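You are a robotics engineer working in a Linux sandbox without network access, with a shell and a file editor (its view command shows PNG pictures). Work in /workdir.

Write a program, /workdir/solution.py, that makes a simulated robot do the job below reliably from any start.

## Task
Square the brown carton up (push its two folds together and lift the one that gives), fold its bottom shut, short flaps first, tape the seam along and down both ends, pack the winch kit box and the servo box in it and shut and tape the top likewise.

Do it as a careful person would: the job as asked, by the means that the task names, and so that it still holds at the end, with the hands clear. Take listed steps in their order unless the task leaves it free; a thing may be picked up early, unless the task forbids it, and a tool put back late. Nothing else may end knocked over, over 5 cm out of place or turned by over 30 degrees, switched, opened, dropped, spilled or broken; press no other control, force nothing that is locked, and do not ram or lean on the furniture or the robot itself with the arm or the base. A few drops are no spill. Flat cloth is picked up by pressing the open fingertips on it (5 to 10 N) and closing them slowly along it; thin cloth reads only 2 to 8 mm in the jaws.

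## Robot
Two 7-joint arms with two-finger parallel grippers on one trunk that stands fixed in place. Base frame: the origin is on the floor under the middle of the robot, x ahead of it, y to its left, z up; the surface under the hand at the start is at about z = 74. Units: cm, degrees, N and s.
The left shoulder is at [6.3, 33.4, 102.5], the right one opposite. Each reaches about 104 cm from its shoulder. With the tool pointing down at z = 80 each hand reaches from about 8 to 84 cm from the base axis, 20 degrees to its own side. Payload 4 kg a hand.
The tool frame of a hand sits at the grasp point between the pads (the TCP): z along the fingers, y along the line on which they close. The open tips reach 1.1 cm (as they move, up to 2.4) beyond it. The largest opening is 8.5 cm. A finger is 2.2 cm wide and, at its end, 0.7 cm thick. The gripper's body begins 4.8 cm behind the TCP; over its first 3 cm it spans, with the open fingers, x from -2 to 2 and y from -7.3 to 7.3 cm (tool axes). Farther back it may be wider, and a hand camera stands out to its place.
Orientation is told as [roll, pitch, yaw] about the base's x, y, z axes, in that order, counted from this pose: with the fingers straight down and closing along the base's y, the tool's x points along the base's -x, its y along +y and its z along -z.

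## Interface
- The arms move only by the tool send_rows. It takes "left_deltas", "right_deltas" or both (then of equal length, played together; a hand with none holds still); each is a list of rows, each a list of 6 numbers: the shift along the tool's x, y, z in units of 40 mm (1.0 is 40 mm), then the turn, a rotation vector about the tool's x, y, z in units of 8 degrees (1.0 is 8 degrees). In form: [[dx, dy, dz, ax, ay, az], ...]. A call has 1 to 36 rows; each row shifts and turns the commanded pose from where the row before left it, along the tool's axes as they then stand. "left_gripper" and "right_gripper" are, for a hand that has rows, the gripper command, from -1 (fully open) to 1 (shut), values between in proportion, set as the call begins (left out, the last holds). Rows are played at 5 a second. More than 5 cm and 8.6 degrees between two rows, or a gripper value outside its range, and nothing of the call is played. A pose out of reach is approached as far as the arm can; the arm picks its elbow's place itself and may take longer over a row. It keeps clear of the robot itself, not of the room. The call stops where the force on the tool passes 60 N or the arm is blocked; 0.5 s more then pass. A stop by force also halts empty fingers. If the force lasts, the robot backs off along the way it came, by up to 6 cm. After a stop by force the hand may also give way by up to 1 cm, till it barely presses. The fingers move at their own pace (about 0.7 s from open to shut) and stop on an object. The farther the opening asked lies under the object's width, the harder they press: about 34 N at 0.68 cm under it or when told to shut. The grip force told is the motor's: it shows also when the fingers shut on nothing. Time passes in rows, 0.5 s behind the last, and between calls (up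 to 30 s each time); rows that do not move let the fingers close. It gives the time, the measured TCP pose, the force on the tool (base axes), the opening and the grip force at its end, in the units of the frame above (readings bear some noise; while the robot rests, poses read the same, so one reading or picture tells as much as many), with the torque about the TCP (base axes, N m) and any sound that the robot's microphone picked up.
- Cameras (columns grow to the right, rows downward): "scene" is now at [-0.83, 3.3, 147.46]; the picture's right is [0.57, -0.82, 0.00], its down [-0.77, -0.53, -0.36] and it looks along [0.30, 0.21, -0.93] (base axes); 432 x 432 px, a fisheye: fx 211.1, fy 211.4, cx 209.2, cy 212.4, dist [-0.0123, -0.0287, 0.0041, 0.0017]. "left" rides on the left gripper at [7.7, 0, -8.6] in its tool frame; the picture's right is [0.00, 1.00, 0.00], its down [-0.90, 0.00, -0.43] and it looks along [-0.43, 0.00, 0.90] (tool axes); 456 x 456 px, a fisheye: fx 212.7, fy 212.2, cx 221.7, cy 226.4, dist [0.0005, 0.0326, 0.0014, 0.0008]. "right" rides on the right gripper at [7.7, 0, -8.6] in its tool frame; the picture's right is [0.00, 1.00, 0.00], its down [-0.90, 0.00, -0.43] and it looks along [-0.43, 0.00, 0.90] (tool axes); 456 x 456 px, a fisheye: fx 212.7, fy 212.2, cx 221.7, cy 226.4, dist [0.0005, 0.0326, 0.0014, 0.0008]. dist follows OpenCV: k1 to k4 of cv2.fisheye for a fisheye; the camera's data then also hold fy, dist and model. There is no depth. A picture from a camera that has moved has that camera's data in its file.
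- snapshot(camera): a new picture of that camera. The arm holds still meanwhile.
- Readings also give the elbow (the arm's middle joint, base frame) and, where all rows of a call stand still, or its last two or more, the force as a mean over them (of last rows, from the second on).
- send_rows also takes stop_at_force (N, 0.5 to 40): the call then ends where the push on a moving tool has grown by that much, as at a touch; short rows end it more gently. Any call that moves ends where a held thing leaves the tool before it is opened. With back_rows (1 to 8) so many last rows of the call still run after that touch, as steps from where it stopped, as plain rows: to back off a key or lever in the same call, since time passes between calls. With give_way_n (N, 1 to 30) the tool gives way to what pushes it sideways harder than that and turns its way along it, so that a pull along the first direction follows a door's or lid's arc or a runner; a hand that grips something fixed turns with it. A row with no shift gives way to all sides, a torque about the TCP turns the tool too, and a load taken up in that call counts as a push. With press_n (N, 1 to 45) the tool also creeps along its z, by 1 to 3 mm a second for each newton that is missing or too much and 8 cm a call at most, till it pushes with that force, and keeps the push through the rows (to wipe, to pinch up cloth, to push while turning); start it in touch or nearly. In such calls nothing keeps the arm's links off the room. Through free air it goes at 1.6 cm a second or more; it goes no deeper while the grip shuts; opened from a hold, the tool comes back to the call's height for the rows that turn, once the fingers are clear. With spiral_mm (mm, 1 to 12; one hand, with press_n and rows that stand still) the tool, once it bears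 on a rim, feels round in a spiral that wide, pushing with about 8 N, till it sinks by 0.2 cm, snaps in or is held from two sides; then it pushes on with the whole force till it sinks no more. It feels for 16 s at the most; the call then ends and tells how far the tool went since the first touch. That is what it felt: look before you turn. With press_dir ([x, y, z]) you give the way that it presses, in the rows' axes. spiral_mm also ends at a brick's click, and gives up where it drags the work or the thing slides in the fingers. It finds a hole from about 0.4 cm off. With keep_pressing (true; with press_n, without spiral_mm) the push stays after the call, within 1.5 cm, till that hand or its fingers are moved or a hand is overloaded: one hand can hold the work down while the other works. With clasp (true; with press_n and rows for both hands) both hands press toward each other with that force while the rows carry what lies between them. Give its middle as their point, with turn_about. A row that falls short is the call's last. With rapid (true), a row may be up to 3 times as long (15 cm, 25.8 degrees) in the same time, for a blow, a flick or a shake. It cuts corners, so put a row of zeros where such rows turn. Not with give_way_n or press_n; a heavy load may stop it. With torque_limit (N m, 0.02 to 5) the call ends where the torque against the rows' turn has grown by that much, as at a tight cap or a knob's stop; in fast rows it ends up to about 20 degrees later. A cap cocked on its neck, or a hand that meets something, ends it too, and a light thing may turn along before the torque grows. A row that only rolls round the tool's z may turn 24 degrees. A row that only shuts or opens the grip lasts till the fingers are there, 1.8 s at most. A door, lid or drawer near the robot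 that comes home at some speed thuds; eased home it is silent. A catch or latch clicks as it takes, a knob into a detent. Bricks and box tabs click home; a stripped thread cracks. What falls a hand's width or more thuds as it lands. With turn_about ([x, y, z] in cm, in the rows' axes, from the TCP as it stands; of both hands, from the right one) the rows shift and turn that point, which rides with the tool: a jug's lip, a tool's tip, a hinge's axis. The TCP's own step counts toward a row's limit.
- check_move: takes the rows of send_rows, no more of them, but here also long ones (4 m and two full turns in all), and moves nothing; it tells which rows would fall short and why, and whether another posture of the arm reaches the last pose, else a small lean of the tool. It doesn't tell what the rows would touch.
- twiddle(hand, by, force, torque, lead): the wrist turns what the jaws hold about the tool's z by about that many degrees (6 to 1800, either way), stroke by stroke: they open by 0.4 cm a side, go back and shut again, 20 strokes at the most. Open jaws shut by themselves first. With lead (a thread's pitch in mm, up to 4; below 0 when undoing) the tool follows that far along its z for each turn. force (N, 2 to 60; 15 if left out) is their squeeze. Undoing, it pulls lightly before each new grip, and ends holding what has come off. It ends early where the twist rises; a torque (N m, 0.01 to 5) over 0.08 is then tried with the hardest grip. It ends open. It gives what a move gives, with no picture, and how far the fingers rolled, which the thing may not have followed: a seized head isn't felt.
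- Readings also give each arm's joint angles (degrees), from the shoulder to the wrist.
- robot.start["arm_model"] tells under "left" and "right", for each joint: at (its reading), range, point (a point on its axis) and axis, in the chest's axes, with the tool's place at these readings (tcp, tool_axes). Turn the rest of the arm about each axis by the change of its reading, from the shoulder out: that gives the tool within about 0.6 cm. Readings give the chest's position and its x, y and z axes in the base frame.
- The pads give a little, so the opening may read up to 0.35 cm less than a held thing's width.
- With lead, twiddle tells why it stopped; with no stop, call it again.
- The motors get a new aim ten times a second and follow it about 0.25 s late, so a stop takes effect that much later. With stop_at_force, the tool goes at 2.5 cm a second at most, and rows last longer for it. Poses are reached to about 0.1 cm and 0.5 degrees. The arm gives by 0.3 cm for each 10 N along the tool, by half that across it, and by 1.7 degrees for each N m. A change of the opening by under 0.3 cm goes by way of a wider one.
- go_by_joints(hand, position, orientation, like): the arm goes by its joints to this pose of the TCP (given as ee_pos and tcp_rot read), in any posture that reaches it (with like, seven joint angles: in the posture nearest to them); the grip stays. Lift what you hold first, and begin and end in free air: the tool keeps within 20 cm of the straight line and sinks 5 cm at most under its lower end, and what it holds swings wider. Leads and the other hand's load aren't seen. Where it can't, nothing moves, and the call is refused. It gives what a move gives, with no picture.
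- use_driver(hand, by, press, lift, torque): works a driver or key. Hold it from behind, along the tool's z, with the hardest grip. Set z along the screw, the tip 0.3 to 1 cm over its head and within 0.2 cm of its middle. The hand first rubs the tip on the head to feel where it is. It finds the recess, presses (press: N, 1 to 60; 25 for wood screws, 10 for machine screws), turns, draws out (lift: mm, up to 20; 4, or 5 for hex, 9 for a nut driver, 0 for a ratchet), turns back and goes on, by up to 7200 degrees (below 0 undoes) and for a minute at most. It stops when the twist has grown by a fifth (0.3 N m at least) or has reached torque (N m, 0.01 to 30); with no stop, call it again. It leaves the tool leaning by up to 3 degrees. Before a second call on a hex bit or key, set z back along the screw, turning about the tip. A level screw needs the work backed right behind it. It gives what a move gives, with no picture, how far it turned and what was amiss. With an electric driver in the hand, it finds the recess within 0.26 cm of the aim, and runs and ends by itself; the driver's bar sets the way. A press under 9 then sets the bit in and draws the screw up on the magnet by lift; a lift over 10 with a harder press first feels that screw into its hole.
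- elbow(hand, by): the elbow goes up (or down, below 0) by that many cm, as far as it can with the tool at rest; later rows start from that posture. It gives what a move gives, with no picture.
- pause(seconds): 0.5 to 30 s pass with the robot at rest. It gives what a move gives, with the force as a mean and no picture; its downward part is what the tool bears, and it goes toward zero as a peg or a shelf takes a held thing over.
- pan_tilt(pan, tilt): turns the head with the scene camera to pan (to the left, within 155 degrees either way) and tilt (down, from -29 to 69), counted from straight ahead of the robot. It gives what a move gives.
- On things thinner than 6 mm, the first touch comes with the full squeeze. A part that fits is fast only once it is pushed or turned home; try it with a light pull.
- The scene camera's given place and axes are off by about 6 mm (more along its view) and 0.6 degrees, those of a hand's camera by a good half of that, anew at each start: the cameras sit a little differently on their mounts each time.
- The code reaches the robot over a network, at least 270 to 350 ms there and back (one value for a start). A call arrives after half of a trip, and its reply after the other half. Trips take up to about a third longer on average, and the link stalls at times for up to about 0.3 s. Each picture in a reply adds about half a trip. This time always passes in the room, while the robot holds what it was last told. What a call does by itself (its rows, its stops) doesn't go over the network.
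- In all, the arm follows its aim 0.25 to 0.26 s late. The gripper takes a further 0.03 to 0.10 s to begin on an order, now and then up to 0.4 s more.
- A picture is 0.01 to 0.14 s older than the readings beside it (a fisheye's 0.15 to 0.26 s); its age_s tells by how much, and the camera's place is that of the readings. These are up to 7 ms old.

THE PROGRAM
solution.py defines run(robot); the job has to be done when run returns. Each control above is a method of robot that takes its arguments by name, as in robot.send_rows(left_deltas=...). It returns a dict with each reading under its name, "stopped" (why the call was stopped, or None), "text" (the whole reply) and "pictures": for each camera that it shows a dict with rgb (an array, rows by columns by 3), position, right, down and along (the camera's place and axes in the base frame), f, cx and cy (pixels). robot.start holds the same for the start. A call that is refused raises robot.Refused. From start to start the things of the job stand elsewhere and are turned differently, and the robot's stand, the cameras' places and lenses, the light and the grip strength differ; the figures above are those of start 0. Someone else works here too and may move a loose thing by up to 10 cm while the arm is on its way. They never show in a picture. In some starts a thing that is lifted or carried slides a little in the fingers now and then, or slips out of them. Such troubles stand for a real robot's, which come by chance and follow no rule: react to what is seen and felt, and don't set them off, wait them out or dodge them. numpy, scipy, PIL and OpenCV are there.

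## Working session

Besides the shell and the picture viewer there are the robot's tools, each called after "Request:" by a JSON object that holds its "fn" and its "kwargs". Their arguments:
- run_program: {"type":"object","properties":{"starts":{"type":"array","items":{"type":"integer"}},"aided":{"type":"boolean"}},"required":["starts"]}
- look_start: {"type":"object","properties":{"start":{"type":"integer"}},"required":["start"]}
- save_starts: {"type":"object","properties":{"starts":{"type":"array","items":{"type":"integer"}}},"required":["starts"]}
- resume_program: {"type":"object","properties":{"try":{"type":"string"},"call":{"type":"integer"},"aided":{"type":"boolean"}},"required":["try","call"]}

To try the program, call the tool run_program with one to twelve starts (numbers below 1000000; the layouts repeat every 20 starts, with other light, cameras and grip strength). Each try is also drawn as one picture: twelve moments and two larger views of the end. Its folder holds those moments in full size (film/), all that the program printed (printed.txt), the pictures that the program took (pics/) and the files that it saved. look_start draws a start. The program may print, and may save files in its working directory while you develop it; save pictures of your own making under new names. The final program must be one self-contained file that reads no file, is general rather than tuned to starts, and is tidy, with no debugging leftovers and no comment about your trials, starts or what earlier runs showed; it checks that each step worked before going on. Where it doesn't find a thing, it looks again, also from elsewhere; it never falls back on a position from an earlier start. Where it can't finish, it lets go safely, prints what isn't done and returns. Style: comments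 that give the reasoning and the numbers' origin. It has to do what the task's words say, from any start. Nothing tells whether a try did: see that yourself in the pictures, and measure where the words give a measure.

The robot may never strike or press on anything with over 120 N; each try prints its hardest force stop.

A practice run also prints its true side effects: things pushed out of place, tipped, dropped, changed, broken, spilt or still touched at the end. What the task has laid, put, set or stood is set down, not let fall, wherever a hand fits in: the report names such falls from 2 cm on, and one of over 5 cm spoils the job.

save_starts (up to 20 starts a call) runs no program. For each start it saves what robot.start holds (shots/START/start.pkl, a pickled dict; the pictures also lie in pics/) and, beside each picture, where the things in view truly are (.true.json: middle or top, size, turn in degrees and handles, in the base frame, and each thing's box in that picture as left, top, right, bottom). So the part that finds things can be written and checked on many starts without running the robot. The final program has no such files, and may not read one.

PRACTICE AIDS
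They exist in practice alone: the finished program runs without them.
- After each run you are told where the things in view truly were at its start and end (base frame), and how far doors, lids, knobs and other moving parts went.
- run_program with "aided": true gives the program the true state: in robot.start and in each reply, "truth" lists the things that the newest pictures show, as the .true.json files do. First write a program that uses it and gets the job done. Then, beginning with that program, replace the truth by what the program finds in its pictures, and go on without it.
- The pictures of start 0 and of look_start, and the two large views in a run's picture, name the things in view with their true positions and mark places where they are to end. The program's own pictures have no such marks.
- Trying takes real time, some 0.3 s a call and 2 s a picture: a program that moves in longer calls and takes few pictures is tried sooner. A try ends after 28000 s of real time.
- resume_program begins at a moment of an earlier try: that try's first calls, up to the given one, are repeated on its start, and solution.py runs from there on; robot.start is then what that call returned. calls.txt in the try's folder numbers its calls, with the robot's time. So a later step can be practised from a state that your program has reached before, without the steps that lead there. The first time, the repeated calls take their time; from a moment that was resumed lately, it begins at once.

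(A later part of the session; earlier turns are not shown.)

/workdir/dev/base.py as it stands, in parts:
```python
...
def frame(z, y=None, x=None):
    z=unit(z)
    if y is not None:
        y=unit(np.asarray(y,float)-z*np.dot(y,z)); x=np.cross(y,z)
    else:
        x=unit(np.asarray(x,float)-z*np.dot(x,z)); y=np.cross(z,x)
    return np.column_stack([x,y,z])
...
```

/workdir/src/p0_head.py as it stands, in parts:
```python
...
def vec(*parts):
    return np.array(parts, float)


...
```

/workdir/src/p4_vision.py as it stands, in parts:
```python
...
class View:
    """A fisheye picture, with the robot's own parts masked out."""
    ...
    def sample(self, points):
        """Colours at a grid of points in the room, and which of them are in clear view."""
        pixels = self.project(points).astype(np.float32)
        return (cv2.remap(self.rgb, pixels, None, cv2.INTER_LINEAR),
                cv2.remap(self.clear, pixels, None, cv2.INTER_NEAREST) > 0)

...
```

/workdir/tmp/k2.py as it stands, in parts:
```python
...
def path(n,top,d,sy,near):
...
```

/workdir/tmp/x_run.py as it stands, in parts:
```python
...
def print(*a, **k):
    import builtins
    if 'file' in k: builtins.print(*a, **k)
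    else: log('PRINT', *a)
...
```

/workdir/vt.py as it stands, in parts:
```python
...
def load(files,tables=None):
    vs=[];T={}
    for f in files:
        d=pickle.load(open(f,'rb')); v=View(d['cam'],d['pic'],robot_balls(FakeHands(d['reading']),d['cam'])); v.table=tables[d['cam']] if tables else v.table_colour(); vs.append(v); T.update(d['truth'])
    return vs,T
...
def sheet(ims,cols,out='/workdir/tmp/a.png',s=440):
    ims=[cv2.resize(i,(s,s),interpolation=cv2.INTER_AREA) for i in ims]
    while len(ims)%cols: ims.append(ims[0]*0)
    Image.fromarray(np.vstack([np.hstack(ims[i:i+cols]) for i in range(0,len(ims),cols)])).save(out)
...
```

```bash
cd /workdir && cmp solution.py old/solution_083.py && echo same && ls runs | tail -15 && ls runs/083_start1019 && ls runs/083_start1019/pics | grep png | wc -l && cat runs/083_start1019/printed.txt && cat mont.py && cat endv.py
```

```text
same
082_start212
082_start213
082_start214
083_start1015
083_start1016
083_start1017
083_start1018
083_start1019
083_start1020
083_start1021
083_start1022
083_start1023
083_start1024
083_start1025
083_start1027
calls.txt
film
film.png
pics
printed.txt
solution.py
143
Trouble: the roller has left its way.
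Done: the carton is packed and taped.
import sys
from PIL import Image
out=sys.argv[1]; sc=float(sys.argv[2]); cols=int(sys.argv[3]); fs=sys.argv[4:]
ims=[Image.open(f).convert('RGB') for f in fs]
w=int(max(i.width for i in ims)*sc); h=int(max(i.height for i in ims)*sc)
W=Image.new('RGB',(w*cols,h*((len(ims)+cols-1)//cols)))
for k,i in enumerate(ims): W.paste(i.resize((int(i.width*sc),int(i.height*sc)),Image.LANCZOS),((k%cols)*w,(k//cols)*h))
W.save(out)
#!/usr/bin/env python3
"""endv.py RUN: pinhole zooms of both ends and the top at the end of each start"""
import sys; sys.path.insert(0,'/workdir')
from vt import *
ims=[]
for d in sorted(glob.glob(f'runs/{sys.argv[1]}*')):
    fs=sorted(glob.glob(d+'/v*_end_*.pkl'))
    for f in fs:
        vs,T=load([f]); v=vs[0]; t=T.get('brown carton back wall') or T['brown carton']
        c=vec(*[(T[n]['centre']) for n in ('brown carton back top flap',)][0])*[1,1,0]+vec(0,-3.9,81)
        A=frame(c-v.position,np.cross(c-v.position,Z)).T
        st=(np.arange(400)-200)/200*0.55; rays=np.dstack([*np.meshgrid(st,st),np.ones((400,400))])
        ims.append(v.sample(v.position+rays@A)[0].copy()); cv2.putText(ims[-1],d[-7:],(5,20),0,.6,(255,0,255),2)
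sheet(ims,4,s=350)
```

View /workdir/runs/083_start1019/film.png

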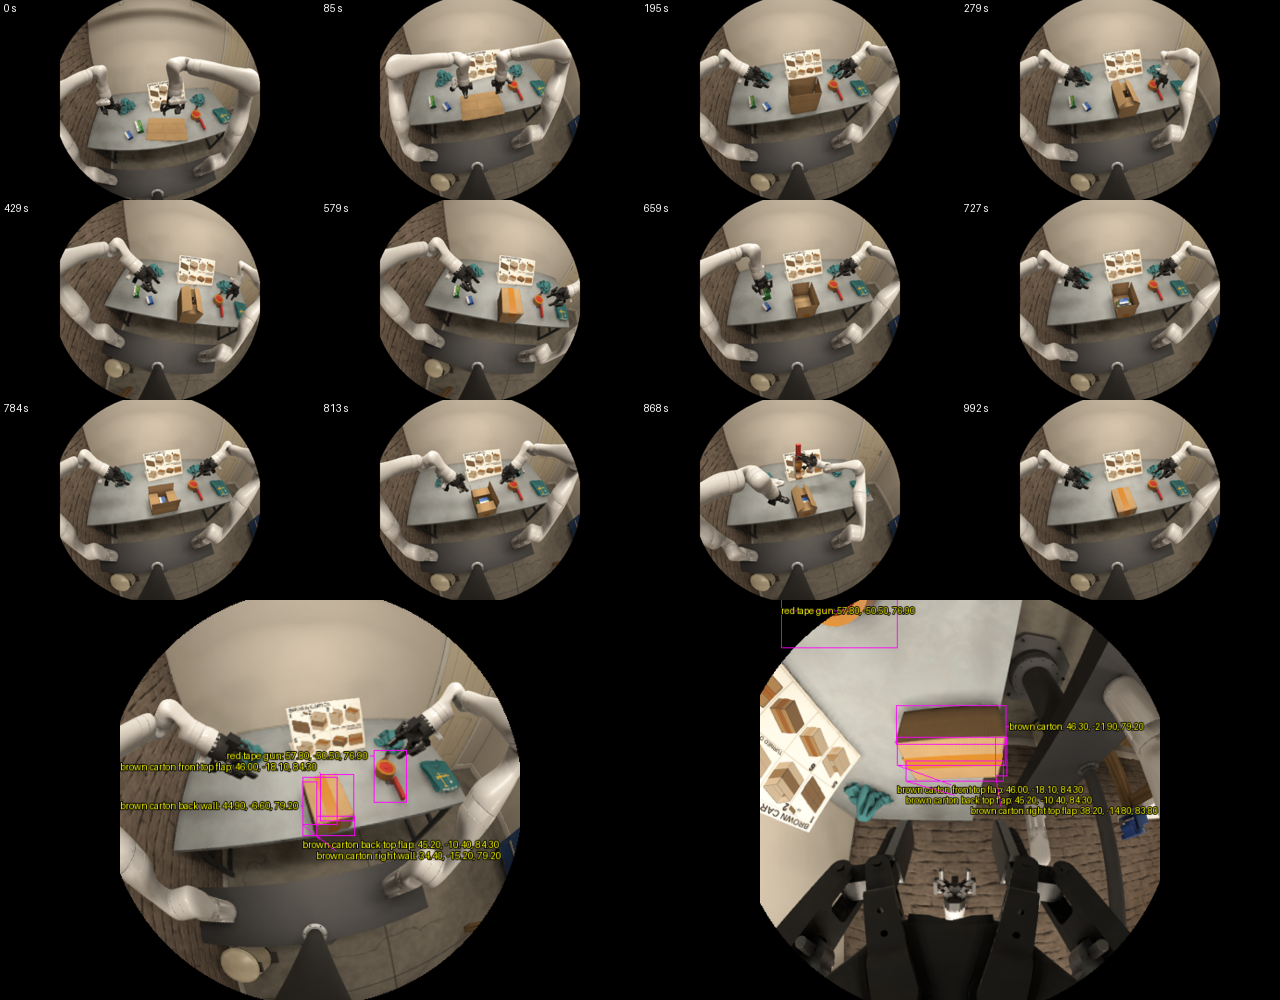

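```bash
cd /workdir && ls runs/083_start1019/film; ls runs/083_start1019/pics | grep png | tr '\n' ' '; python3 -c "
from PIL import Image
import glob
for f in sorted(glob.glob('runs/083_start1019/film/*'))+['runs/083_start1019/film.png']: print(f, Image.open(f).size)
"; wc -l runs/083_start1019/calls.txt; tail -5 runs/083_start1019/calls.txt | cut -c1-250
```

```text
00_0s.png
01_85s.png
02_195s.png
03_279s.png
04_429s.png
05_579s.png
06_659s.png
07_727s.png
08_784s.png
09_813s.png
10_868s.png
11_992s.png
000_left.png 000_right.png 000_scene.png 007_scene.png 008_left.png 009_right.png 010_scene.png 011_left.png 015_scene.png 016_left.png 020_scene.png 021_left.png 036_scene.png 037_left.png 038_right.png 046_scene.png 047_left.png 048_right.png 052_scene.png 053_left.png 054_right.png 082_scene.png 083_left.png 084_right.png 089_scene.png 090_left.png 091_right.png 103_scene.png 104_left.png 105_right.png 108_scene.png 109_left.png 110_right.png 120_scene.png 121_left.png 122_right.png 124_scene.png 125_left.png 126_right.png 135_scene.png 136_left.png 137_right.png 139_scene.png 140_left.png 141_right.png 148_scene.png 149_left.png 150_right.png 152_scene.png 153_right.png 155_scene.png 156_right.png 160_right.png 167_scene.png 168_left.png 172_right.png 207_scene.png 208_left.png 209_right.png 211_scene.png 212_left.png 213_right.png 215_right.png 218_right.png 220_scene.png 221_left.png 222_right.png 225_scene.png 226_right.png 228_scene.png 229_right.png 233_right.png 240_scene.png 241_left.png 245_right.png 291_scene.png 292_left.png 293_right.png 296_scene.png 297_left.png 298_right.png 310_scene.png 311_left.png 312_right.png 314_scene.png 315_left.png 316_right.png 321_scene.png 322_left.png 323_right.png 326_scene.png 327_left.png 330_scene.png 331_left.png 334_scene.png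 335_right.png 344_scene.png 345_left.png 346_right.png 348_scene.png 349_left.png 352_scene.png 353_left.png 356_scene.png 357_right.png 366_scene.png 367_left.png 368_right.png 370_scene.png 371_left.png 372_right.png 380_scene.png 381_left.png 382_right.png 385_scene.png 386_left.png 387_right.png 395_scene.png 396_left.png 397_right.png 399_scene.png 400_left.png 401_right.png 409_scene.png 410_left.png 411_right.png 413_scene.png 414_left.png 415_right.png 421_scene.png 422_left.png 423_right.png 426_scene.png 427_right.png 429_scene.png 430_right.png 434_right.png 440_scene.png 441_left.png 445_right.png 491_scene.png 492_left.png 493_right.png runs/083_start1019/film/00_0s.png (640, 400)
runs/083_start1019/film/01_85s.png (640, 400)
runs/083_start1019/film/02_195s.png (640, 400)
runs/083_start1019/film/03_279s.png (640, 400)
runs/083_start1019/film/04_429s.png (640, 400)
runs/083_start1019/film/05_579s.png (640, 400)
runs/083_start1019/film/06_659s.png (640, 400)
runs/083_start1019/film/07_727s.png (640, 400)
runs/083_start1019/film/08_784s.png (640, 400)
runs/083_start1019/film/09_813s.png (640, 400)
runs/083_start1019/film/10_868s.png (640, 400)
runs/083_start1019/film/11_992s.png (640, 400)
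runs/083_start1019/film.png (1280, 1000)
454 runs/083_start1019/calls.txt
450 989.7 s go_by_joints
451 990.7 s send_rows
452 991.0 s snapshot
453 991.5 s snapshot
454 992.0 s snapshot
```

```bash
cd /workdir && cat runs/083_start1019/pics/491_scene.json; echo; sed -n '/^def run/,$p' solution.py; grep -n "^def \|^class \|    def " solution.py | sed -n '1,200p' | awk -F'[:(]' '{printf "%s:%s; ", $1, $2}'
```

```text
{"position": [1.84, -1.31, 149.07], "right": [-0.1734, -0.9849, 0.0], "down": [-0.8059, 0.1419, -0.5748], "along": [0.5661, -0.0997, -0.8183], "f": 211.1, "cx": 209.2, "cy": 212.4, "fy": 211.4, "dist": [-0.0123, -0.0287, 0.0041, 0.0017], "model": "fisheye", "age_s": 0.228}
def run(robot):
    job = Job(robot)
    steps = job.steps()
    for done, (_, step) in enumerate(steps):
        if not job.attempt(step):
            job.give_up()
            print("Not done: " + "; ".join(name for name, _ in steps[done:]) + ".")
            return
    print("Done: the carton is packed and taped.")
24:class Trouble; 30:def vec; 34:def unit; 38:def sin; 42:def cos; 46:def wrap; 50:def heading; 55:def heading_of; 59:def at_height; 63:def rot; 72:def turn_of; 81:def frame; 88:def leaning; 93:def shifted; 97:def between; 111:def through; 115:def apart; 120:def nearest; 126:class Arm; 129:    def __init__; 139:    def forward; 149:    def solve; 166:    def margin; 169:    def postures; 192:    def elbow_room; 199:    def merit; 210:    def plan; 212:        def worth; 228:def tip_length; 233:def putting; 238:class Hands; 241:    def __init__; 249:    def pose; 254:    def force; 257:    def gap; 260:    def joints; 263:    def call; 275:    def count; 278:    def at_rest; 282:    def rows; 287:    def play; 323:    def follow; 331:    def rest_of; 336:    def move; 342:    def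 shift; 346:    def jaws; 349:    def press; 354:    def lasting; 362:    def reach; 379:    def reaches; 383:    def picture; 393:def evidence; 401:def block; 406:class Place; 410:    def along; 414:    def across; 417:    def point; 420:    def turned_near; 424:    def distance; 439:def carton_shape; 443:def flat_carton; 449:def lying_carton; 458:def rim_height; 463:def standing_carton; 477:def box_shape; 495:def gun_axes; 500:def disc; 511:def fallen_gun; 529:def colour_classes; 547:class View; 550:    def __init__; 570:    def own_fingers; 581:    def project; 588:    def sample; 594:    def classes; 598:    def table_colour; 606:def level_grid; 611:class Window; 616:    def __init__; 633:    def trust; 639:    def outline; 650:    def score; 656:    def areas; 661:def standing_at; 665:def climb; 674:def mounting_error; 686:    def contrast; 703:class Sight; 706:    def __init__; 709:    def windows; 714:    def score; 718:    def fit; 720:        def score; 733:    def patch; 746:    def search; 749:    def gun_at_rest; 751:        def pose; 755:        def score; 762:        def settled; 780:    def colour_inside; 786:    def table_edge; 796:def swapped_share; 806:def robot_balls; 825:class Eyes; 830:    def __init__; 837:    def view; 846:    def look; 849:    def align_scene; 866:def outward; 872:def flap_pose; 880:class Opening; 889:    def __init__; 893:    def drawn; 896:    def foot; 899:    def clearing; 904:    def backing; 913:    def lifting; 932:def clasp_pose; 955:def holding; 960:def held_gun; 964:def raising; 986:def from_above; 993:def tail_arc; 1000:class Seam; 1003:    def __init__; 1008:    def pose; 1012:    def where; 1018:def outline; 1023:def glide; 1030:class Job; 1033:    def __init__; 1052:    def watch_pose; 1058:    def turn_head; 1065:    def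 watch; 1069:    def withdraw; 1077:    def find; 1087:    def find_carton; 1093:    def find_box; 1105:    def find_gun; 1109:    def still_there; 1116:    def overview; 1124:    def survey; 1138:    def box_grasp; 1143:    def pick; 1147:        def plan; 1174:        def put_back; 1182:    def grip; 1188:    def set_down; 1201:    def free_spot; 1218:    def make_room; 1239:    def flat_goal; 1244:    def lay_straight; 1248:        def tips; 1268:    def push_fold; 1280:    def break_creases; 1307:    def square_up; 1351:    def carry; 1359:        def pose; 1398:    def expect; 1402:    def stand_up; 1411:    def turn_over; 1414:        def arrived; 1423:    def seam_place; 1428:    def swivel; 1433:        def pinch; 1454:    def fold; 1463:        def poses; 1487:    def fold_short; 1491:    def fold_long; 1495:    def spread_flaps; 1499:        def tip; 1518:    def pack; 1524:        def inside; 1529:        def carry; 1535:        def packed; 1556:    def seam; 1560:    def gun_path; 1564:    def steer; 1568:    def over_seam; 1572:    def take_gun; 1600:    def lift_gun; 1613:    def put_gun_back; 1630:    def find_fallen_gun; 1638:    def come_down; 1649:    def take_home; 1651:        def finish; 1659:    def draw_gun_home; 1674:    def swing_gun_home; 1684:        def plan; 1696:    def carry_gun_home; 1707:        def plan; 1718:    def fetch_gun; 1738:    def hold_poses; 1741:        def hold; 1751:    def roller; 1754:    def bear; 1767:    def roll; 1779:    def hold_flaps; 1795:    def lay_strip; 1860:    def tape; 
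```

```bash
cd /workdir && cat vt.py; sed -n '/^class View/,/^def /p' solution.py | head -90
```

```text
"""offline vision test helpers"""
import sys,pickle,glob,time,types
import numpy as np,cv2
from PIL import Image
src=''.join(open(f).read() for f in sorted(glob.glob('/workdir/src/p[0-9]*.py')))+open('/workdir/src/hook.py').read()
exec(compile(src,'sol','exec'))
class FakeHands(Hands):
    def __init__(s,reading): s.reading=reading; s.arm={h:Arm(ARM0,h) for h in BOTH}
def load(files,tables=None):
    vs=[];T={}
    for f in files:
        d=pickle.load(open(f,'rb')); v=View(d['cam'],d['pic'],robot_balls(FakeHands(d['reading']),d['cam'])); v.table=tables[d['cam']] if tables else v.table_colour(); vs.append(v); T.update(d['truth'])
    return vs,T
PAL=np.array([[255,0,255],[128,128,128],[255,255,255],[80,80,80],[30,30,30],[200,140,60],[255,0,0],[0,200,0],[0,0,255],[0,180,180]],np.uint8)
def cls(v): return PAL[colour_classes(v.rgb,v.table)*v.clear]
def draw(v,shape,place,im=None):
    im=v.rgb.copy() if im is None else im; P=standing_at(place)
    for _,faces in shape.parts:
        for f in faces:
            pts=hullpts(v,f@P.R.T+P.p)
            cv2.polylines(im,[np.rint(v.project(pts)*16).astype(np.int32)],True,(255,0,255),1,cv2.LINE_AA,4)
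    return im
def sheet(ims,cols,out='/workdir/tmp/a.png',s=440):
    ims=[cv2.resize(i,(s,s),interpolation=cv2.INTER_AREA) for i in ims]
    while len(ims)%cols: ims.append(ims[0]*0)
    Image.fromarray(np.vstack([np.hstack(ims[i:i+cols]) for i in range(0,len(ims),cols)])).save(out)
def flat_truth(T):
    t=T['brown carton inside']; yaw=t['yaw']; ef=heading(yaw+90); el=np.cross(Z,ef); c=vec(*t['top'])+ef*4.5-el*7.5
    return Place(c[0],c[1],yaw)
def tp(t): return Place(*t['centre'][:2],t['yaw'])
def err(p,t,per=360): return f"{p.x-t.x:5.2f} {p.y-t.y:5.2f} {wrap(p.yaw-t.yaw,per):5.1f}"
def views(d,files):
    sts=sorted(glob.glob(d+'/state*.pkl'))
    vs,T=load(files)
    return vs,T
def gun_pose(t):
    c=np.array(t['centre']); h=np.array(t['handles'][0])
    def R(v): return gun_axes(*v)
    def cost(v):
        r=R(v); return np.sum((r@vec(-9.3,-1.7,0)-(h-c))**2)+((math.degrees(math.acos(np.clip(r[2,2],-1,1)))-t['tilt'])/6)**2+(wrap(v[0]-t['yaw'])/6*math.hypot(r[0,0],r[1,0]))**2
    b=min((minimize(cost,[t['yaw'],0,ro],method='Nelder-Mead') for ro in (0,90,180,-90)),key=lambda m:m.fun)
    return Pose(c-R(b.x)@vec(0,0,2.9),R(b.x)),b.x,b.fun
def drawp(v,shape,P,im=None,sc=1):
    im=v.rgb.copy() if im is None else im
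    im=cv2.resize(im,None,fx=sc,fy=sc,interpolation=cv2.INTER_CUBIC)
    for _,faces in shape.parts:
        for f in faces:
            pts=hullpts(v,f@P.R.T+P.p)
            cv2.polylines(im,[np.rint(((v.project(pts)+.5)*sc-.5)*16).astype(np.int32)],True,(255,0,255),1,cv2.LINE_AA,4)
    return im
def around(v,im,p,sc,size=330):
    c=(v.project(p)*sc).astype(int); im=np.pad(im,((size,size),(size,size),(0,0)))
    c=np.clip(c,0,im.shape[0]-2*size)+size
    return im[c[1]-size//2:c[1]+size//2,c[0]-size//2:c[0]+size//2]

def hullpts(v,f):
    A=frame(f.mean(0)-v.position,v.axes[0]).T; l=(f-v.position)@A.T
    f=f[cv2.convexHull((1000*l[:,:2]/l[:,2:]).astype(np.float32),returnPoints=False)[:,0]]
    return np.vstack([np.linspace(a,b,6) for a,b in zip(f,np.roll(f,-1,0))])
class View:
    """A fisheye picture, with the robot's own parts masked out."""

    def __init__(self, camera, picture, balls):
        self.camera, self.rgb = camera, picture["rgb"]
        self.position = vec(*picture["position"])
        self.axes = np.array([picture[name] for name in ("right", "down", "along")], float)
        self.focal = vec(picture["f"], picture["fy"])
        self.centre = vec(picture["cx"], picture["cy"])
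        self.bend = np.r_[picture["dist"][::-1], 1.0]
        self.table = None
        self.clear = np.zeros(self.rgb.shape[:2], np.uint8)
        middle = self.rgb.shape[0] // 2
        cv2.circle(self.clear, (middle, middle), int(1.03 * middle), 1, -1)
        if camera != "scene":
            self.clear[self.own_fingers()] = 0
        for centre, radius in balls:
            way = centre - self.position
            distance = np.linalg.norm(way)
            if distance > 2.5 * radius and way @ self.axes[2] > 0.2 * distance:
                size = 1.15 * self.focal[0] * math.asin(radius / distance)
                cv2.circle(self.clear, tuple(map(int, self.project(centre))), int(size), 0, -1)

    def own_fingers(self):
        """The black fingers: the dark, colourless patch that rises from the lower edge."""
        smooth = cv2.blur(self.rgb, (3, 3)).astype(int)
        height, width = smooth.shape[:2]
        base = smooth[-40:-10, width // 2 - 60:width // 2 + 60].max(axis=2)
        dark = (smooth.max(axis=2) < 35 + 2.2 * np.median(base)) & (np.ptp(smooth, axis=2) < 20)
        dark[:height // 2] = False
        _, labels = cv2.connectedComponents(dark.astype(np.uint8))
        fingers = dark & (labels == labels[-25, width // 2])
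        return cv2.dilate(fingers.astype(np.uint8), np.ones((7, 7), np.uint8)) > 0

    def project(self, points):
        local = (points - self.position) @ self.axes.T
        off = np.hypot(local[..., 0], local[..., 1]) + 1e-9
        angle = np.arctan2(off, local[..., 2])
        angle = angle * np.where(angle < 1.3, np.polyval(self.bend, angle ** 2), 2)
        return self.centre + self.focal * local[..., :2] * (angle / off)[..., None]

    def sample(self, points):
        """Colours at a grid of points in the room, and which of them are in clear view."""
        pixels = self.project(points).astype(np.float32)
        return (cv2.remap(self.rgb, pixels, None, cv2.INTER_LINEAR),
                cv2.remap(self.clear, pixels, None, cv2.INTER_NEAREST) > 0)

    def classes(self, points):
        rgb, clear = self.sample(points)
        return colour_classes(rgb, self.table) * clear

    def table_colour(self):
        """The usual colour of what is bright and nearly grey in the middle of the table."""
        rgb, clear = self.sample(level_grid((36, 66), (-55, 35), TABLE, 1.0))
        rgb = rgb[clear].astype(float)
        grey = rgb[(rgb.max(axis=1) > 80) & (np.ptp(rgb, axis=1) < 0.22 * rgb.max(axis=1))]
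        return np.median(grey, axis=0) if len(grey) > 100 else vec(190, 190, 190)


def level_grid(xs, ys, z, step):
```

```bash
cd /workdir && cat > chk.py <<'EOF'
#!/usr/bin/env python3
"""chk.py RUN [first n]: per start: bottom taped, packed, top taped (scene), last left, last right"""
import sys,json,os; sys.path.insert(0,'/workdir')
from vt import *
def view(f):
    p=json.load(open(f[:-4]+'.json')); p['rgb']=np.array(Image.open(f).convert('RGB'))
    return View(f.split('_')[-1][:-4],p,[])
def zoom(v,c,r,n=260):
    A=frame(c-v.position,np.cross(c-v.position,Z)).T
    st=(np.arange(n)-n/2)/(n/2)*r/np.linalg.norm(c-v.position); rays=np.dstack([*np.meshgrid(st,st),np.ones((n,n))])
    return v.sample(v.position+rays@A)[0].copy()
ds=sorted(glob.glob(f'runs/{sys.argv[1]}*'))
if len(sys.argv)>2: ds=ds[int(sys.argv[2]):int(sys.argv[2])+int(sys.argv[3])]
ims=[]
for d in ds:
    fs=sorted(glob.glob(d+'/pics/*_scene.png')); num=[int(os.path.basename(f)[:3]) for f in fs]
    gaps=[i for i in range(1,len(fs)) if num[i]-num[i-1]>=44]
    b=gaps[-2] if len(gaps)>1 else gaps[0]
    c=vec(45,-13,84)
    blue=[]
    for f in fs:
        z=zoom(view(f),c,10,100).astype(int); blue.append(((z[...,2]>z[...,0]+35)&(z[...,2]>z[...,1]+10)).sum()+((z[...,1]>z[...,0]+20)&(z[...,1]>z[...,2]+20)).sum())
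    k=b+int(np.argmax(blue[b:]))
    row=[zoom(view(fs[b]),c+vec(0,0,3),19),zoom(view(fs[k]),c,19),zoom(view(fs[-1]),c-vec(0,0,2),17)]
    for h in ('left','right'): row.append(zoom(view(sorted(glob.glob(d+f'/pics/*_{h}.png'))[-1]),c-vec(0,0,2),19))
    cv2.putText(row[0],d[-4:],(5,20),0,.6,(255,0,255),2); ims+=row
    print(d,[num[i] for i in gaps],num[k])
sheet(ims,5,s=260)
EOF
chmod +x chk.py; ./chk.py 083 0 4; cp tmp/a.png tmp/c1.png; ./chk.py 083 4 4; cp tmp/a.png tmp/c2.png; ./chk.py 083 8 4; cp tmp/a.png tmp/c3.png
```

```text
runs/083_start1015 [247, 447] 304
runs/083_start1016 [233, 462] 324
runs/083_start1017 [195, 421] 275
runs/083_start1018 [214, 431] 292
runs/083_start1019 [291, 491] 352
runs/083_start1020 [198, 399] 260
runs/083_start1021 [195, 395] 247
runs/083_start1022 [199, 402] 256
runs/083_start1023 [217, 445] 294
runs/083_start1024 [212, 411] 271
runs/083_start1025 [208, 423] 286
runs/083_start1027 [243, 479] 342
```

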